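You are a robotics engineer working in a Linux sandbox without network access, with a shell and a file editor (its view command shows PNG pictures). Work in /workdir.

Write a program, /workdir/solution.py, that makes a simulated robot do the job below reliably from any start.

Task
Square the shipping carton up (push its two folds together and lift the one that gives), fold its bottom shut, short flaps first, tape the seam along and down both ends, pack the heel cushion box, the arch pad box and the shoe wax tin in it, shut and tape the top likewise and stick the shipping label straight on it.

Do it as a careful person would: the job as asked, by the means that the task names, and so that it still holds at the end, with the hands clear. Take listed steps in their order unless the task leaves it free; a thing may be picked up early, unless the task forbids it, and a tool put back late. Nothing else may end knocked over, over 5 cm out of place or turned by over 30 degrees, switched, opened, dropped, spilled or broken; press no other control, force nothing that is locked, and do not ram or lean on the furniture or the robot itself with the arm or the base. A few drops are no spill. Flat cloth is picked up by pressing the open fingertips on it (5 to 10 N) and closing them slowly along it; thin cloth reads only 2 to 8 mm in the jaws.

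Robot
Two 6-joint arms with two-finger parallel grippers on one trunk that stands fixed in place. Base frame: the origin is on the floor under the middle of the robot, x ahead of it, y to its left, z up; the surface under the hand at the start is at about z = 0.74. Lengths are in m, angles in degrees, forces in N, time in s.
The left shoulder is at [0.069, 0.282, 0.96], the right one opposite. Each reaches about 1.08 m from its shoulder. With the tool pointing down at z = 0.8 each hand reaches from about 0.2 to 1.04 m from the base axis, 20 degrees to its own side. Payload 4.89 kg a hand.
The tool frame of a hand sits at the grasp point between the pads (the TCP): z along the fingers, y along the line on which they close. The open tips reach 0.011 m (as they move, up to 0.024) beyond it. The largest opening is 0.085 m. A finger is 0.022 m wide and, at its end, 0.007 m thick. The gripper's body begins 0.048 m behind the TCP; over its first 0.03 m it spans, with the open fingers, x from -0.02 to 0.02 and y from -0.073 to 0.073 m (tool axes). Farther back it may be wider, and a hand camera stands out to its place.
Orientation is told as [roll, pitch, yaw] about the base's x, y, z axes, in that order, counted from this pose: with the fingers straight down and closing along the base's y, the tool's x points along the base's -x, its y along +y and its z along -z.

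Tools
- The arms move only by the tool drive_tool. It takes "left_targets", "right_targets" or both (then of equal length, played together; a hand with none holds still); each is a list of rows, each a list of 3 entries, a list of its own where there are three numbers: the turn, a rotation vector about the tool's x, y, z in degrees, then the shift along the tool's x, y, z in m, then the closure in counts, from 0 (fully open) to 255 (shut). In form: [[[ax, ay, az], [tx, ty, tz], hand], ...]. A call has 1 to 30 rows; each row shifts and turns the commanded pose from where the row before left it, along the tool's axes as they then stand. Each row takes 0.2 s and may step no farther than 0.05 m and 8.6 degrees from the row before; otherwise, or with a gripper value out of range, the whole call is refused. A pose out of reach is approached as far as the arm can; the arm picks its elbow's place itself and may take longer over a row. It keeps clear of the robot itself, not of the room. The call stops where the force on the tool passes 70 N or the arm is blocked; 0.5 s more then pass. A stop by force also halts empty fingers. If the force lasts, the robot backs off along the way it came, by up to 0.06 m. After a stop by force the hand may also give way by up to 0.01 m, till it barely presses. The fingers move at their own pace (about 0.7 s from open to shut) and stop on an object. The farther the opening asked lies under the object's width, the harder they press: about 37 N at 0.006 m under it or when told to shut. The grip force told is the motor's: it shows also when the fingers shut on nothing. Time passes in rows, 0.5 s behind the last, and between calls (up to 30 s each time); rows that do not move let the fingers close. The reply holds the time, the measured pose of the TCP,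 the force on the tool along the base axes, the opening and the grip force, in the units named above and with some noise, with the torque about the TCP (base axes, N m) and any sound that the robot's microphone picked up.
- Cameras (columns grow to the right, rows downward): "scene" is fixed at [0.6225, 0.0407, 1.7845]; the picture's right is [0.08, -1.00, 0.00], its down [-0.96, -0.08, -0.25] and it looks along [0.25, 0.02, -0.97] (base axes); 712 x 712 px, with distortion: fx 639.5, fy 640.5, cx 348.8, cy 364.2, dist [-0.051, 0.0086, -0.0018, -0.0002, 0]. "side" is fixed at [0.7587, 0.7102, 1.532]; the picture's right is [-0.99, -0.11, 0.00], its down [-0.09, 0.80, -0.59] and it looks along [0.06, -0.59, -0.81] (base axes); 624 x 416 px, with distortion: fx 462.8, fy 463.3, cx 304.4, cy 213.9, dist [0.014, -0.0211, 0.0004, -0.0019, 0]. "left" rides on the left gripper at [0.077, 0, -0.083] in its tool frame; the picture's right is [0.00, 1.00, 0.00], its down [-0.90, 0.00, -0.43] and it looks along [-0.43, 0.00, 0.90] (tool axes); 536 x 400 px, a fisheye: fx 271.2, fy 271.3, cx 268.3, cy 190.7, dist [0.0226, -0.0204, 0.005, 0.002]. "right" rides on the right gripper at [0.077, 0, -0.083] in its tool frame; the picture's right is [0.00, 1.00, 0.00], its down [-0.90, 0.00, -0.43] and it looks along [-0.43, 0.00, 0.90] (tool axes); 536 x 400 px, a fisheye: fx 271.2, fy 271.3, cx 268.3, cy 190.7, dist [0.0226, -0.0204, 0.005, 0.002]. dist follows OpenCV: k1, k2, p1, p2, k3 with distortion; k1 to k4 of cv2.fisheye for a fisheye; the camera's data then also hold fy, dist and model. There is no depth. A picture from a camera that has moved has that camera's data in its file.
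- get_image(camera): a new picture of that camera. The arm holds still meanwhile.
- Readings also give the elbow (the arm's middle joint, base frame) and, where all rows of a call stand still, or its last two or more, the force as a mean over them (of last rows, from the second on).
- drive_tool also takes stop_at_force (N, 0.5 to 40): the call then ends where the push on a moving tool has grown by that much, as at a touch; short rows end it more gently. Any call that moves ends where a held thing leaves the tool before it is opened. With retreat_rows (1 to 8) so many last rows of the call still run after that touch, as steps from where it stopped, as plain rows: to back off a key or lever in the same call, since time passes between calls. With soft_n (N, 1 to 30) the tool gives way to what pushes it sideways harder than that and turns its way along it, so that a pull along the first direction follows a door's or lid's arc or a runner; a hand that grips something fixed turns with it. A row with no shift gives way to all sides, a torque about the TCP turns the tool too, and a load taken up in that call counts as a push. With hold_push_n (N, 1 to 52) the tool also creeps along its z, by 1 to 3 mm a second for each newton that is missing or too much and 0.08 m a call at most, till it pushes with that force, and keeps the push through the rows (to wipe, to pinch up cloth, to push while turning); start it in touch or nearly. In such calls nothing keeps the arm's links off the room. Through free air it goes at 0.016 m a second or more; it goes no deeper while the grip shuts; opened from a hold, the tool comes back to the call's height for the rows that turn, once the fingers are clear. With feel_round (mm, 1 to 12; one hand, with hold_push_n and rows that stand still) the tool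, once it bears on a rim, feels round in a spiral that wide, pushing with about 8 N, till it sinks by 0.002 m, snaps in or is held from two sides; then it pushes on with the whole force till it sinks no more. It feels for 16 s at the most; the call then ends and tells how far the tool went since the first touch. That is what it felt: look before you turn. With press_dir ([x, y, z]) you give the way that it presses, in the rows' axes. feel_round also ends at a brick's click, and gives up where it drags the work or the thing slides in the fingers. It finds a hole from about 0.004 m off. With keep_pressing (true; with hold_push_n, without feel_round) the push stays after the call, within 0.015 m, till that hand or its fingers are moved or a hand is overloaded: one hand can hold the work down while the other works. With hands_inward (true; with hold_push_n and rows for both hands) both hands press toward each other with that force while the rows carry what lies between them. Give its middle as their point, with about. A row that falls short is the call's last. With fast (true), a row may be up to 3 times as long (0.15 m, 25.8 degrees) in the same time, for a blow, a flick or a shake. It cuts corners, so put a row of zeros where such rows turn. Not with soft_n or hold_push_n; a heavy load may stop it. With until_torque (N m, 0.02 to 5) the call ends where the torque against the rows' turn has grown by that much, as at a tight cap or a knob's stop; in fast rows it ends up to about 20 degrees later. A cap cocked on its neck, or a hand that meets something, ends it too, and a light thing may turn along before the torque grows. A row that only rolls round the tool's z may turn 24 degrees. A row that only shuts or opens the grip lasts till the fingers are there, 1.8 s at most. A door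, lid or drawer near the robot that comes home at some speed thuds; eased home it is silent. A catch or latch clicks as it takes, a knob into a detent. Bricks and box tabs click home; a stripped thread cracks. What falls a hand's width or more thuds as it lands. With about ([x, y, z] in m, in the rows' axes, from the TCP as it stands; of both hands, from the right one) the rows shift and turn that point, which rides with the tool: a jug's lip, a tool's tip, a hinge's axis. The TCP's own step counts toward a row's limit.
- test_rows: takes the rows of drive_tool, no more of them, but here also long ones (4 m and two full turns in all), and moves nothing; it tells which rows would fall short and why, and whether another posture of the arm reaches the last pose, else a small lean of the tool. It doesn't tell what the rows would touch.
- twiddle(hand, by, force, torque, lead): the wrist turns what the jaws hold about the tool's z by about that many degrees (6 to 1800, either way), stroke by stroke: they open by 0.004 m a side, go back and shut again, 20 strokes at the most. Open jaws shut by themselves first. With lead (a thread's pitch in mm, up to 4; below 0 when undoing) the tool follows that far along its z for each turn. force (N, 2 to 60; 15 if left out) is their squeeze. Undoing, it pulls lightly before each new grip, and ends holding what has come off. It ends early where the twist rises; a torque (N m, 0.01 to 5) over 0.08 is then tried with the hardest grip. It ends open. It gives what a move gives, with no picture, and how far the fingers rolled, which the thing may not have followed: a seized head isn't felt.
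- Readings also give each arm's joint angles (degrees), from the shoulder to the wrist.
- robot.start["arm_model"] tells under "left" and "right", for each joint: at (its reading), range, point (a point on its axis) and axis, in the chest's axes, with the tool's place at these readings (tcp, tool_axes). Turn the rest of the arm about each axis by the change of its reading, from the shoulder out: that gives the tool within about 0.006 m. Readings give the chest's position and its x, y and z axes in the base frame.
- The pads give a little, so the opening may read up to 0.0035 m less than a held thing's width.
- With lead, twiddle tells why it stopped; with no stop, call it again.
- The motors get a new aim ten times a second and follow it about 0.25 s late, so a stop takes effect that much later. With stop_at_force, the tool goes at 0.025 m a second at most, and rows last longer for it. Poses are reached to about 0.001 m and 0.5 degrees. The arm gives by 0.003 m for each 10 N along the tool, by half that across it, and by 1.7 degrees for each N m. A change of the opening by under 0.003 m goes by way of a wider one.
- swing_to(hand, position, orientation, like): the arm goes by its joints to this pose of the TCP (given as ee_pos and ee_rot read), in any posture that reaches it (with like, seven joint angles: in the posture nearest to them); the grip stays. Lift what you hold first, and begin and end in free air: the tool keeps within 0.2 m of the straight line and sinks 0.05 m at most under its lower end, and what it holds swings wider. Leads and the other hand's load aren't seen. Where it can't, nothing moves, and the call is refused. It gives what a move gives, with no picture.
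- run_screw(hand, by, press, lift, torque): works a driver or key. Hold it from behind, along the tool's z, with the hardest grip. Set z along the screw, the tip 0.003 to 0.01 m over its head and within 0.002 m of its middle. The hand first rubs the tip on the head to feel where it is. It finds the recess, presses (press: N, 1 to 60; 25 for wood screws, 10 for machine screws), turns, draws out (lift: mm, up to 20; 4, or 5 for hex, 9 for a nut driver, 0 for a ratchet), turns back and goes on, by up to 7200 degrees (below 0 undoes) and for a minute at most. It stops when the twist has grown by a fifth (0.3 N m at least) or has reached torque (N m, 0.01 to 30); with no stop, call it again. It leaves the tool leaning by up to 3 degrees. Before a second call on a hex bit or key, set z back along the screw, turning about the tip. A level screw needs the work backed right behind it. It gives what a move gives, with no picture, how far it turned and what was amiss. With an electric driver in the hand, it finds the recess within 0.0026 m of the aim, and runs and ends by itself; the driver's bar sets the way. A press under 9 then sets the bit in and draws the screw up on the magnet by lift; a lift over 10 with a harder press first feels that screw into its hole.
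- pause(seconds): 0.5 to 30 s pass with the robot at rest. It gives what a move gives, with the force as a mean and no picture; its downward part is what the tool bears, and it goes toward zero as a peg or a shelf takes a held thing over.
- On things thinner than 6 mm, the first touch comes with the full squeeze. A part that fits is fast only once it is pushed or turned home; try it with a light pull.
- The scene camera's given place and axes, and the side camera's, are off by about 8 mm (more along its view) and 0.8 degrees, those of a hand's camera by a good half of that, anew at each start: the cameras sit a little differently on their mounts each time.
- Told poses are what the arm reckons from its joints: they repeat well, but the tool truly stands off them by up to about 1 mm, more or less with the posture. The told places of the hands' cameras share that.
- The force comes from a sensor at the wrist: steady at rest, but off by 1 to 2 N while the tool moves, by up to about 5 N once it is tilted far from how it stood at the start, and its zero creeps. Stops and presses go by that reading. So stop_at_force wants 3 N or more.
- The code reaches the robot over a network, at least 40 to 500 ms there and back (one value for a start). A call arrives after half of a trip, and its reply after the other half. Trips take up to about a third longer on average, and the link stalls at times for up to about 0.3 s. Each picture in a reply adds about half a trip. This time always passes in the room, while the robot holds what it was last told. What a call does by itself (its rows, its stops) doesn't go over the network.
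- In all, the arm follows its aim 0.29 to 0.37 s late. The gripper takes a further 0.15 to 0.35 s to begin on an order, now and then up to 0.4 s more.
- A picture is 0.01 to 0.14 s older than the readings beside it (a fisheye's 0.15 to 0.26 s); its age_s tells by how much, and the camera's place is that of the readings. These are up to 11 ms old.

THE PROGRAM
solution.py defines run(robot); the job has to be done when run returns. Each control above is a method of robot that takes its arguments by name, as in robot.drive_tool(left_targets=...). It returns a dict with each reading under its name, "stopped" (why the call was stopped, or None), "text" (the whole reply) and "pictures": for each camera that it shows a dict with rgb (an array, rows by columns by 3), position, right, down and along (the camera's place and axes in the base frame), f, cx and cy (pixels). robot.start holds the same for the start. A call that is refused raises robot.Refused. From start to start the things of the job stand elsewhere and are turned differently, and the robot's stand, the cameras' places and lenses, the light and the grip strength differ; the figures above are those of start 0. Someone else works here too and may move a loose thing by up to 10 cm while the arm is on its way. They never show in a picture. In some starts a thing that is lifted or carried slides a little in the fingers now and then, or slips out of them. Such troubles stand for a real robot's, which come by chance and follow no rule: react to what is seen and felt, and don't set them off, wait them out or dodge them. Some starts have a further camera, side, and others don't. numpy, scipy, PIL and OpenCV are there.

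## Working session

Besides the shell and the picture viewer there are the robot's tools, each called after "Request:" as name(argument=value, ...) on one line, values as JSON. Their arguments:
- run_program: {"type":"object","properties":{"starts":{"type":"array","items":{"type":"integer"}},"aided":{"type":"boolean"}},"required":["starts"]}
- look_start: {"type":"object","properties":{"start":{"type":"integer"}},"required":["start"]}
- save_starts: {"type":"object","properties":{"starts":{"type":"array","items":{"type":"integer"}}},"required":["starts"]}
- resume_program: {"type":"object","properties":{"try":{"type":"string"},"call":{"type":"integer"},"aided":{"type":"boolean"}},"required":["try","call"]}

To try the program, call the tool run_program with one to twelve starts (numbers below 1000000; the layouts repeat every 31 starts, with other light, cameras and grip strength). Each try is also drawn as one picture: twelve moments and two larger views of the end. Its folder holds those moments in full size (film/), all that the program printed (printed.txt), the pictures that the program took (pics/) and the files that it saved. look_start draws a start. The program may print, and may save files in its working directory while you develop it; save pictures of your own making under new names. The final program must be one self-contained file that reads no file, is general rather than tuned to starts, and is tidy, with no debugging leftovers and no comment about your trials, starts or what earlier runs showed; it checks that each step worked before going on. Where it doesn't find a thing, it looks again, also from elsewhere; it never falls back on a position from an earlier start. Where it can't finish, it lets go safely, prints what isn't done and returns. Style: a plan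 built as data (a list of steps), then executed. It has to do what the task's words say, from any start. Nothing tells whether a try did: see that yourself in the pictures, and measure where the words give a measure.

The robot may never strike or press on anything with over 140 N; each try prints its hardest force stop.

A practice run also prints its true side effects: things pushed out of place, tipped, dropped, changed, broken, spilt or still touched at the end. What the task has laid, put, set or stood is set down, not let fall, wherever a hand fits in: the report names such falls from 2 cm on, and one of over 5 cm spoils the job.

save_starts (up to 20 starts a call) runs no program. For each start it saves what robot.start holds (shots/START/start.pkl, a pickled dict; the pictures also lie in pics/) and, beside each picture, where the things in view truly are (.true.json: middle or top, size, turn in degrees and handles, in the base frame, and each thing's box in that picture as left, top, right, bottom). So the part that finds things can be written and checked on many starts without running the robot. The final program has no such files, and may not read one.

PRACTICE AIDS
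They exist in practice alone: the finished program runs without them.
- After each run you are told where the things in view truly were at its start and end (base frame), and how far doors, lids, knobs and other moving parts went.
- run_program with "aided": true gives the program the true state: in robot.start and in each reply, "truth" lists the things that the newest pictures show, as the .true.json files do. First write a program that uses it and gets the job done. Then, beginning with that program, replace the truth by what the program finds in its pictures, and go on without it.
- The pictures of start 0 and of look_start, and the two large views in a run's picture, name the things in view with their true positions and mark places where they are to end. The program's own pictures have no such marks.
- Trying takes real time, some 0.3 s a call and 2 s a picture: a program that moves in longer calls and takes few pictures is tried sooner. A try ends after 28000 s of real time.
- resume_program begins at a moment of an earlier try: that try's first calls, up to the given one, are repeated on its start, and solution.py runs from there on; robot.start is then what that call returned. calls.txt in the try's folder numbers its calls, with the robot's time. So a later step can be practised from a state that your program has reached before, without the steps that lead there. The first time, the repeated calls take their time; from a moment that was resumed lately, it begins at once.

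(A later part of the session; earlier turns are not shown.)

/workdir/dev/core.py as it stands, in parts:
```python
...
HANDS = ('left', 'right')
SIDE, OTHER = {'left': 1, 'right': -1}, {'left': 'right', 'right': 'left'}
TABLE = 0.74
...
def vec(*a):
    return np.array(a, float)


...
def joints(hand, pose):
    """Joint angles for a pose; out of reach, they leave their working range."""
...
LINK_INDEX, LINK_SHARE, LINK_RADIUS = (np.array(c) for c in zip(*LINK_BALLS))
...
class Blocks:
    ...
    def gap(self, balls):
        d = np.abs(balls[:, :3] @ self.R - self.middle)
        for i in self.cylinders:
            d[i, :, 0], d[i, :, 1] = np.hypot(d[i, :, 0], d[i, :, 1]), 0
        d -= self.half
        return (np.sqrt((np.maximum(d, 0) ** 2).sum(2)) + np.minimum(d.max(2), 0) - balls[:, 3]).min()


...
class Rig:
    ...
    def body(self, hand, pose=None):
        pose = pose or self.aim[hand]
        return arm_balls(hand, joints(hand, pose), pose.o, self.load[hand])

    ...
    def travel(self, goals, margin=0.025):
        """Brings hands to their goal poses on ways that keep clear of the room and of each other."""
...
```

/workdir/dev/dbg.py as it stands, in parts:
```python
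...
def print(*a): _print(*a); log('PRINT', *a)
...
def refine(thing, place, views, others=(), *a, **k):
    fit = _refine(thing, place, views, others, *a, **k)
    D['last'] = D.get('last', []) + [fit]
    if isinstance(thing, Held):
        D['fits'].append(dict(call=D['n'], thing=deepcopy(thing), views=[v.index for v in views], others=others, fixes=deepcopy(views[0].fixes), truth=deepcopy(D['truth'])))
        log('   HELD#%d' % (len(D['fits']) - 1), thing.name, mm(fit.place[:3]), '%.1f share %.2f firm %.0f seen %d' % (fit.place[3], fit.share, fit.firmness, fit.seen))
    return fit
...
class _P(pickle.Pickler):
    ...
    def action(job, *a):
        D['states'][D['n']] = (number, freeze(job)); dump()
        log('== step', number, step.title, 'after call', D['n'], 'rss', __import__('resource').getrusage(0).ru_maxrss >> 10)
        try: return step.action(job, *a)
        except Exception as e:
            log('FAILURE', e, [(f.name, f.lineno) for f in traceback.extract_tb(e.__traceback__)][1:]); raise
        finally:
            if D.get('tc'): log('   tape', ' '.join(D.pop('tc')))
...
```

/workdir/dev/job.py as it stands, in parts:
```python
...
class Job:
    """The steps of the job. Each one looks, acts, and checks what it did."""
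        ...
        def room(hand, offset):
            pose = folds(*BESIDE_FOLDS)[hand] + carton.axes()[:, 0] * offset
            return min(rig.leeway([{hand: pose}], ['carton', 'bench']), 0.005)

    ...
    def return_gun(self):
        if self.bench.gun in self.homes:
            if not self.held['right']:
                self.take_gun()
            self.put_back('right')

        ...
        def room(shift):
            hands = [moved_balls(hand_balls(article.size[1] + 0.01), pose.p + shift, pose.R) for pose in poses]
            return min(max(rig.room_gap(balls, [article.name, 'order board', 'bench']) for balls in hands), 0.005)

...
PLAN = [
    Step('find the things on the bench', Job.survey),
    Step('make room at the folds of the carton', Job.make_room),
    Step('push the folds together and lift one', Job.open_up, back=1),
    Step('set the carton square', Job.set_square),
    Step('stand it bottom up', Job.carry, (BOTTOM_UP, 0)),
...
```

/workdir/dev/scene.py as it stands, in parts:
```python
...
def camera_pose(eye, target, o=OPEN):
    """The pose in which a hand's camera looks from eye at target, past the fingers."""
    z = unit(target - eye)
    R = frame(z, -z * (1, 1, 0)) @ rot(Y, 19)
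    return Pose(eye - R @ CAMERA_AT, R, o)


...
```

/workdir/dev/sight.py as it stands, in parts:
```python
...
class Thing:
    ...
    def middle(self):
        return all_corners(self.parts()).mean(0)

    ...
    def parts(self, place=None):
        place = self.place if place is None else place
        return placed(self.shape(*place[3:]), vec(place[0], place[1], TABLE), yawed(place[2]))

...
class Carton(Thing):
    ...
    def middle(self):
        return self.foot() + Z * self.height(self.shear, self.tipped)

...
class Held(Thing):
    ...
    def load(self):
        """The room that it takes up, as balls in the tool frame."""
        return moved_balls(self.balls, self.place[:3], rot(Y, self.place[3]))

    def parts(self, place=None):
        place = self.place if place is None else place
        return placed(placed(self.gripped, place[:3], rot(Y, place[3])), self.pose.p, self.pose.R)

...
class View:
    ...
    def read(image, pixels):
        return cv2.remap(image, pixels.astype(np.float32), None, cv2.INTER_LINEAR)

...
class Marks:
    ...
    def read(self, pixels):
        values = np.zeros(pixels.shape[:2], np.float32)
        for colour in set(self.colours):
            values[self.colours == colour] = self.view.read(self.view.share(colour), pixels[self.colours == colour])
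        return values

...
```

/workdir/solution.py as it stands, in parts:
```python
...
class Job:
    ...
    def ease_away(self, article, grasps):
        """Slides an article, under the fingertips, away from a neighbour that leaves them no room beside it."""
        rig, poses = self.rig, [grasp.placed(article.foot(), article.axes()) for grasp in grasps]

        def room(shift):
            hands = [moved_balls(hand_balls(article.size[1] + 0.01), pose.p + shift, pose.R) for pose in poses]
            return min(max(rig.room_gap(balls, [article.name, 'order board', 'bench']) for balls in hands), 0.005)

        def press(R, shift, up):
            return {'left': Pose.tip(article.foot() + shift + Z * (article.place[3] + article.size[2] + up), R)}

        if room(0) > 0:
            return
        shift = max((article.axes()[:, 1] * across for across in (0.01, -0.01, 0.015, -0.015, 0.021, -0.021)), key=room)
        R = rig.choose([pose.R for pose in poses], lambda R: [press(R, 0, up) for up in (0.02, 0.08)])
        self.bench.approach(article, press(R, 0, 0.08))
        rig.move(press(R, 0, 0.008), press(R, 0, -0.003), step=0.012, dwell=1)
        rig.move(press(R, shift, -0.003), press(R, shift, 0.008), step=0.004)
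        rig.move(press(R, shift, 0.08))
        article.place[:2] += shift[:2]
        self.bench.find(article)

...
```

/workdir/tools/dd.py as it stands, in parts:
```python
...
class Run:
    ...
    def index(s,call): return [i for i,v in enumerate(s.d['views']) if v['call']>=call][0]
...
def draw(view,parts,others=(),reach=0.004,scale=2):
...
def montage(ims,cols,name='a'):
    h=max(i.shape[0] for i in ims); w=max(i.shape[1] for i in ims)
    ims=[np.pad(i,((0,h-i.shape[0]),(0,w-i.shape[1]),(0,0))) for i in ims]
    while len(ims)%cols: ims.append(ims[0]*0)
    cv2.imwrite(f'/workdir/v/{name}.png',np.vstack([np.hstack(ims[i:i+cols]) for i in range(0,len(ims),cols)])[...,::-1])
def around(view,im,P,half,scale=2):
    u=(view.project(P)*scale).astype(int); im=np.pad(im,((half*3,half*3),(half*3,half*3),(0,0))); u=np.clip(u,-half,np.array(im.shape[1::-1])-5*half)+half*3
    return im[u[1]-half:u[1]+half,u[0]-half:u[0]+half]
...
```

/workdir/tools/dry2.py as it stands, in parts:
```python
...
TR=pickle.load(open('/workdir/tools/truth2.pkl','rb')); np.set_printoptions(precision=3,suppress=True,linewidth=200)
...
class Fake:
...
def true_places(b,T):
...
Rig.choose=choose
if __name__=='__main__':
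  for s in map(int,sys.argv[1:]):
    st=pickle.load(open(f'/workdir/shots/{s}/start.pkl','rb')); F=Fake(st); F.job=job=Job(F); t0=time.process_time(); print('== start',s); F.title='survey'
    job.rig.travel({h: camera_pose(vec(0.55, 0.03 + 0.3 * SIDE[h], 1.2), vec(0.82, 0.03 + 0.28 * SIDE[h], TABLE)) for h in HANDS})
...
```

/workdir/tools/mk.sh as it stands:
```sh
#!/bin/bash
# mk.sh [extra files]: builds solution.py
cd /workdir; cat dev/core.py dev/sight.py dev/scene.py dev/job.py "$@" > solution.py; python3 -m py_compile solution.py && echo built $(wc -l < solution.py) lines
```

```bash
cd /workdir; cat > /tmp/a.py <<'E'
import sys; sys.argv=['x']
exec(open('/workdir/tools/dry2.py').read().split("if __name__")[0])
s=18
st=pickle.load(open(f'/workdir/shots/{s}/start.pkl','rb')); F=Fake(st); F.job=job=Job(F); F.title=''
job.rig.travel({h: camera_pose(vec(0.55, 0.03 + 0.3 * SIDE[h], 1.2), vec(0.82, 0.03 + 0.28 * SIDE[h], TABLE)) for h in HANDS})
true_places(job.bench,TR[s])
for step in PLAN[1:9]: step.action(job,*step.arguments)
rig=job.rig
def rep(p):
    b=rig.body('right',p); g=np.array([rig.room['carton'].gap(b[i:i+1]) for i in range(len(b))]); i=g.argmin(); print(np.round(p.p*1000),i,len(b),len(LINK_RADIUS),len(rig.load['right']),round(g[i]*1000,1),b[i], np.round(joints('right',p)))
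rep(rig.aim['right'])
_play=rig.play
def play(tr,**k):
    if 'right' in tr and not getattr(play,'done',0):
        play.done=1
        for p in tr['right'][:14]: rep(p)
    return _play(tr,**k)
rig.play=play
job.return_gun()
E
OMP_NUM_THREADS=1 python3 /tmp/a.py
```

```text
   !!  | take 1481  {'r-tape gun': 0.0001}
[ 588.  269. 1055.] 158 196 38 51 -9.8 [0.651 0.231 0.925 0.016] [ 43.  47.  85. 213.  89. -36.]
[ 588.  269. 1055.] 158 196 38 51 -9.8 [0.651 0.231 0.925 0.016] [ 43.  47.  85. 213.  89. -36.]
[ 588.  269. 1055.] 158 196 38 51 -9.8 [0.651 0.231 0.925 0.016] [ 43.  47.  85. 213.  89. -36.]
[ 588.  269. 1055.] 158 196 38 51 -9.8 [0.651 0.231 0.925 0.016] [ 43.  47.  85. 213.  89. -36.]
[ 588.  269. 1055.] 158 196 38 51 -9.8 [0.651 0.231 0.925 0.016] [ 43.  47.  85. 213.  89. -36.]
[ 588.  269. 1055.] 158 196 38 51 -9.8 [0.651 0.231 0.925 0.016] [ 43.  47.  85. 213.  89. -36.]
[ 588.  269. 1055.] 158 196 38 51 -9.8 [0.651 0.231 0.925 0.016] [ 43.  47.  85. 213.  89. -36.]
[ 588.  269. 1055.] 158 196 38 51 -9.8 [0.651 0.231 0.925 0.016] [ 43.  47.  85. 213.  89. -36.]
[ 588.  269. 1055.] 158 196 38 51 -9.8 [0.651 0.231 0.925 0.016] [ 43.  47.  85. 213.  89. -36.]
[ 588.  269. 1055.] 158 196 38 51 -9.8 [0.651 0.231 0.925 0.016] [ 43.  47.  85. 213.  89. -36.]
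[ 588.  269. 1055.] 158 196 38 51 -9.8 [0.651 0.231 0.925 0.016] [ 43.  47.  85. 213.  89. -36.]
[ 588.  269. 1055.] 158 196 38 51 -9.8 [0.651 0.231 0.925 0.016] [ 43.  47.  85. 213.  89. -36.]
[ 588.  269. 1055.] 158 196 38 51 -9.8 [0.651 0.231 0.925 0.016] [ 43.  47.  85. 213.  89. -36.]
[ 592.  273. 1102.] 145 196 38 51 2.9 [0.657 0.24  0.94  0.011] [ 43.  43.  83. 208.  89. -36.]
[ 594.  275. 1144.] 145 196 38 51 39.3 [0.658 0.241 0.982 0.011] [ 43.  41.  81. 203.  89. -36.]
   !!  | put_back 1534 travel {'r-carton': -0.0098}
```

```bash
cd /workdir; tools/mk.sh dev/dbg.py; sed -i 's/        if room(0) > 0:/        if room(0) > 0 and article.name != "arch pad box":/' solution.py; grep -n "room(0)" solution.py
```

```text
built 2033 lines
1669:        if room(0) > 0 and article.name != "arch pad box":
```

Request:
run_program(starts=[27,50,47,49], aided=true)

```text
start 27: the program ran to its end; ended at 727 s after 372 calls; force stops 0; side effects: none; picture: runs/036_start27/film.png
truly, at the start (base frame, m): shipping carton middle [0.837, 0.052, 0.742], turned -87.0 degrees; heel cushion box middle [0.879, 0.239, 0.767], turned 4.0 degrees; shipping carton inside top [0.793, 0.049, 0.833], turned -87.0 degrees; arch pad box middle [0.873, 0.319, 0.764], turned 4.0 degrees; shoe wax tin middle [0.867, 0.398, 0.761], turned 4.0 degrees; shipping label middle [0.724, -0.323, 0.815], turned -77.0 degrees; label feeder middle [0.738, -0.319, 0.777], turned -77.0 degrees; shipping carton back bottom flap middle [0.75, -0.133, 0.752], turned to 0.0 degrees (shut 90.0, open 0.0); shipping carton back wall middle [0.846, -0.128, 0.752], turned to 178.0 degrees (shut 90.0, open 0.0); shipping carton back top flap middle [0.942, -0.124, 0.752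], turned to 0.0 degrees (shut 90.0, open 0.0); shipping carton front bottom flap middle [0.741, 0.047, 0.742], turned to 0.0 degrees (shut 90.0, open 0.0); shipping carton left bottom flap middle [0.744, 0.067, 0.749], turned to 0.0 degrees (shut 90.0, open 0.0); red tape gun middle [0.948, -0.397, 0.769], turned 89.0 degrees; shipping carton left wall middle [0.837, 0.072, 0.749], turned to 2.0 degrees (shut 90.0, open 0.0); order board middle [0.873, 0.317, 0.744], turned 4.0 degrees; shipping carton front top flap middle [0.934, 0.056, 0.742], turned to 0.0 degrees (shut 90.0, open 0.0)
truly, at the end (base frame, m): shipping carton middle [0.791, 0.052, 0.792], turned -40.0 degrees; heel cushion box middle [0.88, 0.256, 0.767], turned -4.0 degrees; shipping carton inside top [0.732, -0.018, 0.748], turned -40.0 degrees; arch pad box middle [0.875, 0.321, 0.764], turned 5.0 degrees; shoe wax tin middle [0.867, 0.398, 0.761], turned 4.0 degrees; shipping label middle [0.724, -0.323, 0.815], turned -77.0 degrees; label feeder middle [0.738, -0.319, 0.777], turned -77.0 degrees; shipping carton back top flap middle [0.678, -0.091, 0.889], turned to 1.2 degrees (shut 90.0, open 0.0); shipping carton left top flap middle [0.65, 0.052, 0.885], turned to 1.1 degrees (shut 90.0, open 0.0); shipping carton right top flap middle [0.819, -0.092, 0.885], turned to 1.0 degrees (shut 90.0, open 0.0); order board middle [0.873, 0.317, 0.744], turned 4.0 degrees; shipping carton back wall middle [0.677, -0.092, 0.792], turned to 92.1 degrees (shut 90.0, open 0.0)
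truly, parts that move: shipping carton back bottom flap turns from 90 (shut) to 0 (open) degrees: 0 at the start, 0 to 90.3 on the way, 90.1 at the end; shipping carton back wall turns from 90 (shut) to 0 (open) degrees: 178 at the start, 48 to 178 on the way, 92.1 at the end; shipping carton back top flap turns from 90 (shut) to 0 (open) degrees: 0 at the start, 0 to 2.2 on the way, 1.2 at the end; shipping carton front bottom flap turns from 90 (shut) to 0 (open) degrees: 0 at the start, -0.2 to 90.3 on the way, 90.1 at the end; shipping carton left bottom flap turns from 90 (shut) to 0 (open) degrees: 0 at the start, 0 to 116.2 on the way, 89.9 at the end; shipping carton left wall turns from 90 (shut) to 0 (open) degrees: 2 at the start, 2 to 132 on the way, 87.9 at the end; shipping carton front top flap turns from 90 (shut) to 0 (open) degrees: 0 at the start, -0.8 to 2.9 on the way, 0.8 at the end; shipping carton left top flap turns from 90 (shut) to 0 (open) degrees: 0 at the start, 0 to 1.3 on the way, 1.1 at the end
Trouble while trying to pack the heel cushion box: the heel cushion box is not in the fingers.
Trouble while trying to pack the heel cushion box: the heel cushion box is not in the fingers.
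Trouble while trying to pack the heel cushion box: the heel cushion box is not in the fingers.
Trouble while trying to pack the heel cushion box: the heel cushion box is not in the fingers.
Trouble while trying to pack the heel cushion box: the heel cushion box is not in the fingers.
Trouble while trying to pack the heel cushion box: the heel cushion box is not in the fingers.
Not done: pack the heel cushion box; pack the arch pad box; pack the shoe wax tin; fold the short top flaps; fold the long top flaps; tape the top; put the gun back; check the top tape; peel the label off the feeder; stick the label on; check the label; take the hands away.

start 50: the program ran to its end; ended at 663 s after 399 calls; force stops 0; side effects: none; picture: runs/036_start50/film.png
truly, at the start (base frame, m): shipping carton middle [0.828, 0.108, 0.742], turned -74.0 degrees; heel cushion box middle [0.725, 0.427, 0.767], turned 178.0 degrees; shipping carton inside top [0.785, 0.096, 0.833], turned -74.0 degrees; arch pad box middle [0.722, 0.347, 0.764], turned 178.0 degrees; shoe wax tin middle [0.719, 0.268, 0.761], turned 178.0 degrees; shipping label middle [0.689, -0.277, 0.815], turned -63.0 degrees; order board middle [0.722, 0.349, 0.744], turned 178.0 degrees; label feeder middle [0.702, -0.27, 0.777], turned -63.0 degrees; shipping carton back bottom flap middle [0.784, -0.091, 0.752], turned to 0.0 degrees (shut 90.0, open 0.0); shipping carton front bottom flap middle [0.735, 0.082, 0.742], turned to 0.0 degrees (shut 90.0, open 0.0); shipping carton left bottom flap middle [0.734, 0.103, 0.749], turned to 0.0 degrees (shut 90.0, open 0.0)
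truly, at the end (base frame, m): shipping carton middle [0.794, 0.097, 0.792], turned -41.0 degrees; heel cushion box middle [0.727, 0.074, 0.765], turned -130.0 degrees; shipping carton inside top [0.734, 0.027, 0.748], turned -41.0 degrees; arch pad box middle [0.722, 0.419, 0.764], turned -173.0 degrees; shoe wax tin middle [0.719, 0.268, 0.761], turned 178.0 degrees; shipping label middle [0.689, -0.277, 0.815], turned -63.0 degrees; label feeder middle [0.702, -0.27, 0.777], turned -63.0 degrees; order board middle [0.722, 0.349, 0.744], turned 178.0 degrees; shipping carton left top flap middle [0.651, 0.099, 0.885], turned to -0.0 degrees (shut 90.0, open 0.0); shipping carton front top flap middle [0.795, 0.097, 0.889], turned to -1.1 degrees (shut 90.0, open 0.0); red tape gun middle [0.882, -0.346, 0.769], turned 87.0 degrees; shipping carton back top flap middle [0.677, -0.044, 0.889], turned to 1.2 degrees (shut 90.0, open 0.0); shipping carton left wall middle [0.651, 0.099, 0.792], turned to 88.6 degrees (shut 90.0, open 0.0)
truly, parts that move: shipping carton back bottom flap turns from 90 (shut) to 0 (open) degrees: 0 at the start, 0 to 90.3 on the way, 90 at the end; shipping carton front bottom flap turns from 90 (shut) to 0 (open) degrees: 0 at the start, -0.1 to 90.3 on the way, 90 at the end; shipping carton left bottom flap turns from 90 (shut) to 0 (open) degrees: 0 at the start, 0 to 117.2 on the way, 89.8 at the end; shipping carton left wall turns from 90 (shut) to 0 (open) degrees: 2 at the start, 2 to 131.2 on the way, 88.6 at the end; shipping carton left top flap turns from 90 (shut) to 0 (open) degrees: 0 at the start, 0 to 0 on the way, -0 at the end; shipping carton front top flap turns from 90 (shut) to 0 (open) degrees: 0 at the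 start, -1.1 to 1.7 on the way, -1.1 at the end; shipping carton back wall turns from 90 (shut) to 0 (open) degrees: 178 at the start, 48.8 to 178 on the way, 91.4 at the end; shipping carton back top flap turns from 90 (shut) to 0 (open) degrees: 0 at the start, -0.1 to 2.9 on the way, 1.2 at the end
Trouble while trying to pack the arch pad box: no clear way for the arms.
Trouble while trying to pack the arch pad box: no clear way for the arms.
Trouble while trying to pack the arch pad box: the arch pad box has slipped out of the fingers.
Trouble while trying to pack the arch pad box: no clear way for the arms.
Trouble while trying to pack the arch pad box: no clear way for the arms.
Trouble while trying to pack the arch pad box: no clear way for the arms.
Not done: pack the arch pad box; pack the shoe wax tin; fold the short top flaps; fold the long top flaps; tape the top; put the gun back; check the top tape; peel the label off the feeder; stick the label on; check the label; take the hands away.

start 47: the program ran to its end; ended at 823 s after 425 calls; force stops 0; side effects: none; picture: runs/036_start47/film.png
truly, at the start (base frame, m): shipping carton middle [0.753, -0.009, 0.742], turned -63.0 degrees; heel cushion box middle [0.836, 0.24, 0.767], turned -36.0 degrees; shipping carton inside top [0.713, -0.029, 0.833], turned -63.0 degrees; arch pad box middle [0.883, 0.305, 0.764], turned -36.0 degrees; shoe wax tin middle [0.93, 0.368, 0.761], turned -36.0 degrees; shipping label middle [0.678, -0.394, 0.815], turned -74.0 degrees; shipping carton front bottom flap middle [0.667, -0.053, 0.742], turned to 0.0 degrees (shut 90.0, open 0.0); shipping carton left bottom flap middle [0.661, -0.033, 0.749], turned to 0.0 degrees (shut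 90.0, open 0.0); shipping carton back bottom flap middle [0.748, -0.213, 0.752], turned to 0.0 degrees (shut 90.0, open 0.0); label feeder middle [0.692, -0.39, 0.777], turned -74.0 degrees; shipping carton left wall middle [0.743, 0.009, 0.749], turned to 2.0 degrees (shut 90.0, open 0.0); shipping carton back wall middle [0.834, -0.17, 0.752], turned to 178.0 degrees (shut 90.0, open 0.0); shipping carton left top flap middle [0.826, 0.051, 0.749], turned to 0.0 degrees (shut 90.0, open 0.0); shipping carton front top flap middle [0.839, 0.034, 0.742], turned to 0.0 degrees (shut 90.0, open 0.0); order board middle [0.882, 0.303, 0.744], turned -36.0 degrees
truly, at the end (base frame, m): shipping carton middle [0.796, 0.036, 0.792], turned -40.0 degrees; heel cushion box middle [0.732, 0.01, 0.765], turned 51.0 degrees; shipping carton inside top [0.738, -0.035, 0.748], turned -40.0 degrees; arch pad box middle [0.78, -0.042, 0.762], turned 50.0 degrees; shoe wax tin middle [0.677, -0.057, 0.76], turned -46.0 degrees; shipping label middle [0.716, -0.068, 0.845], turned -130.0 degrees; label feeder middle [0.692, -0.39, 0.777], turned -74.0 degrees; red tape gun middle [0.869, -0.423, 0.769], turned 84.0 degrees; shipping carton back wall middle [0.682, -0.108, 0.792], turned to 91.3 degrees (shut 90.0, open 0.0); shipping carton back top flap middle [0.711, -0.073, 0.843], turned to 90.1 degrees (shut 90.0, open 0.0); order board middle [0.882, 0.303, 0.744], turned -36.0 degrees
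truly, parts that move: shipping carton front bottom flap turns from 90 (shut) to 0 (open) degrees: 0 at the start, 0 to 90.3 on the way, 90 at the end; shipping carton left bottom flap turns from 90 (shut) to 0 (open) degrees: 0 at the start, 0 to 115.7 on the way, 89.7 at the end; shipping carton back bottom flap turns from 90 (shut) to 0 (open) degrees: 0 at the start, 0 to 90.3 on the way, 90 at the end; shipping carton left wall turns from 90 (shut) to 0 (open) degrees: 2 at the start, 2 to 131 on the way, 88.7 at the end; shipping carton back wall turns from 90 (shut) to 0 (open) degrees: 178 at the start, 49 to 178 on the way, 91.3 at the end; shipping carton left top flap turns from 90 (shut) to 0 (open) degrees: 0 at the start, 0 to 115.4 on the way, 89.9 at the end; shipping carton front top flap turns from 90 (shut) to 0 (open) degrees: 0 at the start, -1.2 to 90.3 on the way, 90.1 at the end; shipping carton back top flap turns from 90 (shut) to 0 (open) degrees: 0 at the start, -0.7 to 90.3 on the way, 90.1 at the end
Trouble while trying to pack the arch pad box: no clear way for the arms.
The carton is packed, taped and labelled.

start 49: the program ran to its end; ended at 779 s after 388 calls; force stops 0; side effects: none; picture: runs/036_start49/film.png
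truly, at the start (base frame, m): shipping carton middle [0.815, 0.251, 0.742], turned -78.0 degrees; heel cushion box middle [0.926, 0.434, 0.767], turned -6.0 degrees; shipping carton inside top [0.771, 0.241, 0.833], turned -78.0 degrees; arch pad box middle [0.935, 0.514, 0.764], turned -6.0 degrees; shoe wax tin middle [0.944, 0.592, 0.761], turned -6.0 degrees; shipping label middle [0.712, -0.153, 0.815], turned -79.0 degrees; label feeder middle [0.726, -0.15, 0.777], turned -79.0 degrees; shipping carton back bottom flap middle [0.759, 0.055, 0.752], turned to 0.0 degrees (shut 90.0, open 0.0)
truly, at the end (base frame, m): shipping carton middle [0.794, 0.215, 0.792], turned -41.0 degrees; heel cushion box middle [0.728, 0.191, 0.765], turned 50.0 degrees; shipping carton inside top [0.734, 0.145, 0.748], turned -41.0 degrees; arch pad box middle [0.778, 0.138, 0.762], turned 50.0 degrees; shoe wax tin middle [0.672, 0.126, 0.76], turned -62.0 degrees; shipping label middle [0.713, 0.111, 0.845], turned -131.0 degrees; shipping carton left top flap middle [0.687, 0.187, 0.839], turned to 89.9 degrees (shut 90.0, open 0.0); shipping carton left wall middle [0.651, 0.216, 0.792], turned to 88.0 degrees (shut 90.0, open 0.0); shipping carton front top flap middle [0.764, 0.18, 0.843], turned to 90.1 degrees (shut 90.0, open 0.0); shipping carton back top flap middle [0.709, 0.106, 0.843], turned to 90.1 degrees (shut 90.0, open 0.0); shipping carton left bottom flap middle [0.687, 0.187, 0.745], turned to 89.7 degrees (shut 90.0, open 0.0); label feeder middle [0.726, -0.15, 0.777], turned -79.0 degrees; shipping carton right top flap middle [0.786, 0.099, 0.839], turned to 89.9 degrees (shut 90.0, open 0.0); shipping carton front bottom flap middle [0.764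, 0.18, 0.742], turned to 90.0 degrees (shut 90.0, open 0.0)
truly, parts that move: shipping carton back bottom flap turns from 90 (shut) to 0 (open) degrees: 0 at the start, 0 to 90.3 on the way, 90 at the end; shipping carton left bottom flap turns from 90 (shut) to 0 (open) degrees: 0 at the start, 0 to 115.2 on the way, 89.7 at the end; shipping carton front bottom flap turns from 90 (shut) to 0 (open) degrees: 0 at the start, 0 to 90.3 on the way, 90 at the end; shipping carton left wall turns from 90 (shut) to 0 (open) degrees: 2 at the start, 2 to 130.9 on the way, 88 at the end; shipping carton left top flap turns from 90 (shut) to 0 (open) degrees: 0 at the start, 0 to 113.8 on the way, 89.9 at the end; shipping carton front top flap turns from 90 (shut) to 0 (open) degrees: 0 at the start, -1.2 to 90.3 on the way, 90.1 at the end; shipping carton back wall turns from 90 (shut) to 0 (open) degrees: 178 at the start, 49.1 to 178 on the way, 92 at the end; shipping carton back top flap turns from 90 (shut) to 0 (open) degrees: 0 at the start, 0 to 90.3 on the way, 90.1 at the end
The carton is packed, taped and labelled.
```

```bash
cd /workdir; awk '/== step 14/{f=1} f' runs/036_start27/log.txt | head -42 | cut -c1-190; echo; awk '/== step 15/{f=1} f' runs/036_start50/log.txt | head -64 | cut -c1-190
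```

```text
== step 14 pack the heel cushion box after call 207 rss 330
      choose [[-1.   0.  -0.1]
 [ 0.   1.   0. ]
 [ 0.1  0.  -1. ]] 0.020
208 469.4 ease_away:1673/tr/ap[10] |l 882 258 888 F-1.1 -0.3 0.5 o0.0
212 474.9 ease_away:1674[9] |l 881 256 809 F-3.6 0.5 8.3 o0.0
213 477.1 ease_away:1675[6] |l 880 246 816 F0.1 0.1 -0.3 o0.0
214 478.5 ease_away:1676[2] |l 881 246 888 F-0.5 -0.3 0.3 o0.0
215 481.6 ease_away:1678/tr/fi[8] |l 741 327 1035 F-0.5 -0.7 0.6 o84.8 |r 789 117 1035 F1.3 0.9 0.8 o85.3
   SYNC left -1.6 0.1 -0.6 -0.2 -0.1 -0.3
   loc#44 heel cush 880.3 256.3 -4.9 9.0 | sh 0.87 fm 48 n 149 fits 1 cpu 0.1 | err 1.3 0.3 -0.9
      choose [np.float64(0.062), 0] 0.000
220 488.1 take:1478/tr/ap[7] |l 885 255 856 F-0.2 0.3 0.3 o62.0
224 492.2 take:1480[2] |l 882 255 817 F-0.7 -0.4 1.1 o62.0
225 494.9 take:1481[2] |l 882 255 791 F-1.4 -1.3 3.0 o62.0 STOP in row 2 (left hand): the force on the tool changed 
226 496.1 take:1484/gr[1] |l 882 255 791 F-0.6 -1.5 3.2 o62.0
FAILURE the heel cushion box is not in the fingers [('pack', 1697), ('take', 1486)]
PRINT Trouble while trying to pack the heel cushion box: the heel cushion box is not in the fingers.
228 499.3 free_hands:1789[4] |l 884 255 849 F0.6 0.2 0.0 o62.0
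229 502.6 recover:1801/tr/fi[10] |l 827 408 1034 F-0.7 -0.4 -0.6 o84.8 |r 731 202 1035 F0.1 0.6 0.7 o85.3
   SYNC left 0.5 1.9 -1.9 0.3 -0.2 -0.2
234 509.5 recover:1801/tr/fi[10] |l 681 130 1061 F-0.6 -0.8 0.2 o84.8 |r 722 -178 1061 F2.8 1.3 0.9 o85.3
   loc#47 carton 735.2 -19.2 49.3 87.4 1.8 1.7 270.0 | sh 0.91 fm 122 n 393 fits 4 cpu 0.7 | err 1.2 0.8 -0.2 -0.5 0.7 0.7 btf=1 ftf=1 lbf=90 ltf=1 lw=88 rbf=90 rtf=1 z792 tilt90
   loc#48 arch pad  875.3 318.8 9.4 9.0 | sh 0.46 fm 13 n 74 fits 4 cpu 0.4 | err 2.3 -0.2 5.4 BAD
== step 14 pack the heel cushion box after call 238 rss 331
      choose [np.float64(0.062), 0] 0.000
239 517.5 take:1478/tr/ap[10] |l 886 256 857 F-0.5 0.0 0.5 o62.0
243 521.7 take:1480[3] |l 884 257 818 F-0.6 -0.6 0.3 o62.0
244 524.4 take:1481[2] |l 882 257 791 F-0.1 -0.7 2.6 o62.0 STOP in row 2 (left hand): the force on the tool changed 
245 525.6 take:1484/gr[1] |l 882 257 791 F-0.4 -0.4 3.1 o62.0
FAILURE the heel cushion box is not in the fingers [('pack', 1697), ('take', 1486)]
PRINT Trouble while trying to pack the heel cushion box: the heel cushion box is not in the fingers.
247 528.8 free_hands:1789[4] |l 884 257 850 F-0.3 -0.3 -0.3 o62.0
248 531.9 recover:1801/tr/fi[8] |l 723 245 1035 F0.6 -0.4 0.8 o84.8 |r 789 126 1035 F1.0 0.9 1.1 o85.3
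   SYNC left 1.0 1.9 -0.6 0.3 0.1 -0.1
253 540.4 recover:1801/tr/fi[18] |l 576 -33 1062 F0.3 -0.5 1.0 o84.8 |r 790 -170 1062 F1.8 0.5 1.0 o85.3
   loc#51 carton 735.1 -19.1 49.3 87.7 1.9 1.7 270.0 | sh 0.87 fm 126 n 399 fits 4 cpu 0.7 | err 1.1 0.9 -0.2 -0.2 0.9 0.7 btf=1 ftf=1 lbf=90 ltf=1 lw=88 rbf=90 rtf=1 z792 tilt90
== step 14 pack the heel cushion box after call 257 rss 331
      choose [[-1.   0.1 -0.1]
 [ 0.1  1.   0. ]
 [ 0.1  0.  -1. ]] 0.020
258 549.0 ease_away:1673/tr/ap[13] |l 881 257 888 F-0.6 -0.5 0.5 o0.0

== step 15 pack the arch pad box after call 224 rss 333
      choose [[-1.   0.  -0.1]
 [ 0.   1.   0. ]
 [ 0.1  0.  -1. ]] 0.020
225 416.8 ease_away:1673/tr/ap[9] |l 721 346 883 F-0.7 0.0 0.9 o0.0
229 420.6 ease_away:1674[9] |l 723 348 800 F0.5 1.0 0.9 o0.0
230 422.4 ease_away:1675[6] |l 724 358 811 F-0.4 -0.1 0.5 o0.0
231 423.5 ease_away:1676[2] |l 723 357 884 F-0.2 0.7 0.3 o0.0
232 426.4 ease_away:1678/tr/fi[9] |l 583 437 1033 F1.2 0.1 -0.4 o85.2 |r 631 228 1032 F0.3 -2.0 0.4 o85.2
   SYNC left -1.4 -0.8 -0.0 -0.2 -0.1 -0.0
   loc#37 arch pad  725.5 412.0 5.4 9.0 | sh 0.79 fm 37 n 150 fits 4 cpu 0.4 | err 0.5 -2.0 -0.6
237 430.9 take:1478/tr/ap[7] |l 732 412 857 F0.0 0.4 0.8 o70.0
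241 433.5 take:1480[3] |l 727 415 817 F-0.2 0.3 0.7 o70.0
242 436.0 take:1481[2] |l 724 414 777 F0.7 0.1 0.8 o70.0
243 437.9 take:1482/gr[1] |l 724 414 777 F0.6 0.1 0.3 o44.9
244 439.4 take:1492[4] |l 714 414 847 F0.4 0.3 -0.5 o45.2
   HELD#39 arch pad box -0.7 2.0 3.4 -0.8 share 1.00 firm 13 seen 32
FAILURE no clear way for the arms [('pack', 1698), ('approach', 1087), ('travel', 383)]
PRINT Trouble while trying to pack the arch pad box: no clear way for the arms.
248 445.7 put_back:1534/tr[16] |l 714 414 890 F0.3 0.5 -0.1 o44.9 |r 619 -420 1080 F0.1 -0.4 -1.0 o85.2
   HELD#40 arch pad box -1.0 2.1 3.5 -1.0 share 1.00 firm 13 seen 32
251 451.3 put_back:1536[5] |l 724 414 800 F-0.4 0.5 0.5 o44.9
252 453.6 set_down:1521[12] |l 723 414 777 F0.7 0.7 1.3 o44.9 STOP in row 8 (left hand): the force on the tool changed 
253 454.8 set_down:1528/gr[1] |l 723 414 777 F0.5 0.8 0.8 o70.0
254 456.1 put_back:1541[3] |l 729 415 857 F0.2 0.9 0.0 o70.0
255 459.6 recover:1801/tr/fi[12] |l 678 176 1062 F0.2 0.7 0.9 o84.8 |r 718 -132 1061 F0.4 -1.7 0.2 o85.2
   loc#41 carton 735.8 26.7 48.7 88.5 2.5 1.5 270.0 | sh 0.87 fm 138 n 480 fits 4 cpu 0.7 | err 0.3 0.7 -0.3 -0.1 1.8 1.5 bbf=90 btf=1 ftf=-1 lbf=90 lw=89 rtf=1 z792 tilt90
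== step 15 pack the arch pad box after call 259 rss 333
      choose [[-1.  -0.1 -0.1]
 [-0.1  1.  -0. ]
 [ 0.1  0.  -1. ]] 0.020
260 465.2 ease_away:1673/tr/ap[11] |l 726 414 882 F0.3 0.1 0.2 o0.0
264 469.1 ease_away:1674[9] |l 726 415 803 F-2.2 0.7 10.1 o0.0
265 471.1 ease_away:1675[6] |l 724 424 810 F-0.2 0.3 0.0 o0.0
266 472.1 ease_away:1676[2] |l 724 425 882 F-0.1 0.8 0.1 o0.0
267 475.4 ease_away:1678/tr/fi[11] |l 668 575 1032 F0.2 0.1 0.5 o85.2 |r 631 295 1032 F1.0 -2.0 0.5 o85.2
   loc#43 arch pad  723.5 413.4 6.3 9.0 | sh 0.91 fm 43 n 150 fits 1 cpu 0.1 | err -0.5 -1.6 0.3
272 480.3 take:1478/tr/ap[11] |l 729 413 856 F0.3 0.7 0.6 o70.0
276 482.9 take:1480[3] |l 726 415 817 F-0.3 0.9 1.2 o70.0
277 485.4 take:1481[2] |l 723 415 777 F-0.2 0.3 0.3 o70.0
278 487.5 take:1482/gr[1] |l 723 415 777 F0.1 0.6 0.4 o45.2
279 489.0 take:1492[4] |l 713 415 847 F0.2 0.4 -0.1 o45.2
   HELD#45 arch pad box -0.3 1.9 3.1 -0.7 share 1.00 firm 13 seen 31
FAILURE no clear way for the arms [('pack', 1698), ('approach', 1087), ('travel', 383)]
PRINT Trouble while trying to pack the arch pad box: no clear way for the arms.
283 495.8 put_back:1534/tr[18] |l 713 415 890 F-0.6 0.4 -0.3 o45.2 |r 620 -420 1080 F0.4 -0.5 0.4 o85.2
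   HELD#46 arch pad box -0.8 2.2 3.2 -0.9 share 1.00 firm 13 seen 32
286 499.6 put_back:1536[5] |l 723 415 849 F0.4 -0.4 0.7 o0.0 STOP in row 4 (left hand): the held thing left the tool;  heard: thud
287 502.9 set_down:1521[24] |l 723 415 803 F0.1 0.6 1.8 o0.0 STOP in row 14 (left hand): the force on the tool changed
PRINT Trouble while trying to pack the arch pad box: the arch pad box has slipped out of the fingers.
289 508.7 recover:1801/tr/fi[18] |l 751 571 1033 F-0.6 -0.1 1.4 o85.2 |r 631 285 1032 F0.6 -2.6 -0.3 o85.2
294 514.5 recover:1801/tr/fi[16] |l 764 183 1060 F-0.2 0.6 0.7 o85.2 |r 790 -123 1061 F1.0 -0.9 0.1 o85.2
   loc#48 carton 735.7 26.3 48.5 88.3 2.7 0.9 270.0 | sh 0.86 fm 146 n 483 fits 4 cpu 0.7 | err 0.2 0.3 -0.5 -0.3 2.0 0.9 btf=1 fbf=90 ftf=-1 lw=89 rbf=90 rtf=1 z792 tilt90
== step 15 pack the arch pad box after call 298 rss 333
      choose [[-1.  -0.1 -0.1]
 [-0.1  1.  -0. ]
 [ 0.1  0.  -1. ]] 0.020
299 520.8 ease_away:1673/tr/ap[15] |l 724 414 882 F0.6 0.6 0.2 o0.0
303 524.6 ease_away:1674[9] |l 724 416 803 F-3.2 0.5 10.5 o0.0
304 526.5 ease_away:1675[6] |l 723 426 810 F-0.6 0.1 0.5 o0.0
305 527.6 ease_away:1676[2] |l 723 426 882 F0.1 0.3 0.2 o0.0
306 531.4 ease_away:1678/tr/fi[14] |l 749 582 1032 F-0.5 0.4 0.6 o84.8 |r 631 296 1032 F0.4 -1.9 -0.4 o85.2
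   loc#50 arch pad  722.8 414.0 6.2 9.0 | sh 0.91 fm 43 n 150 fits 1 cpu 0.1 | err -0.2 -1.0 0.2
311 536.9 take:1478/tr/ap[14] |l 728 414 856 F0.6 0.4 0.5 o70.0
```

```bash
cd /workdir; cat > /tmp/a.py <<'E'
exec(open('/workdir/tools/dd.py').read())
R=Run('036_start50'); i=R.index(226)
print([(v['call'],v['name']) for v in R.d['views'][i-2:i+6]])
k=[j for j,f in enumerate(R.fits) if f['call']==228][0]; th,views,others,f=R.fit(k); print(k,th.name,th.place,f['true'],f['result'],f['ok'])
fit=refine(th,th.place,views,others,True); print(fit)
ims=[around(v,draw(v,th.parts(),others,scale=2),th.middle(),220,2) for v in views]
th2,v2,o2,f2=R.fit(k+1); ims+=[around(v2[1],draw(v2[1],th.parts(),others,scale=2),th.middle(),220,2)]
montage(ims,3)
E
python3 /tmp/a.py; grep -A4 "== step 15" runs/036_start47/log.txt | head -5 | cut -c1-150; grep -B3 -A3 "PRINT Trouble" runs/036_start47/log.txt | cut -c1-150
```

```text
[(218, 'left'), (220, 'left'), (227, 'scene'), (228, 'left'), (234, 'scene'), (235, 'left'), (236, 'right'), (239, 'scene')]
36 arch pad box [ 0.7  0.3 -2.2  0. ] [ 0.7  0.3 -2.   0. ] [ 0.7  0.3 -2.3  0. ] True
Fit(place=array([ 0.7,  0.3, -2.3,  0. ]), share=np.float64(0.9850746268656716), firmness=np.float64(28.005735010978547), seen=np.int64(67))
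== step 15 pack the arch pad box after call 230 rss 328
      choose [[ 0.8 -0.6  0.1]
 [-0.6 -0.8 -0. ]
 [ 0.1  0.  -1. ]] 0.020
231 452.1 ease_away:1673/tr/ap[14] |l 885 303 883 F0.3 0.6 0.7 o0.0
250 479.5 take:1492[4] |l 874 306 846 F0.7 0.4 -1.3 o45.1
   HELD#39 arch pad box -1.1 2.2 1.5 -0.4 share 1.00 firm 12 seen 32
FAILURE no clear way for the arms [('pack', 1698), ('approach', 1087), ('travel', 383)]
PRINT Trouble while trying to pack the arch pad box: no clear way for the arms.
254 486.4 put_back:1534/tr[16] |l 873 306 888 F0.4 0.1 -0.9 o45.1 |r 620 -420 1080 F0.2 -0.2 0.1 o85.3
   HELD#40 arch pad box 4.4 3.0 -0.8 -0.5 share 0.97 firm 13 seen 33
257 492.6 put_back:1536[5] |l 888 303 795 F0.3 -0.4 -0.2 o45.1
```

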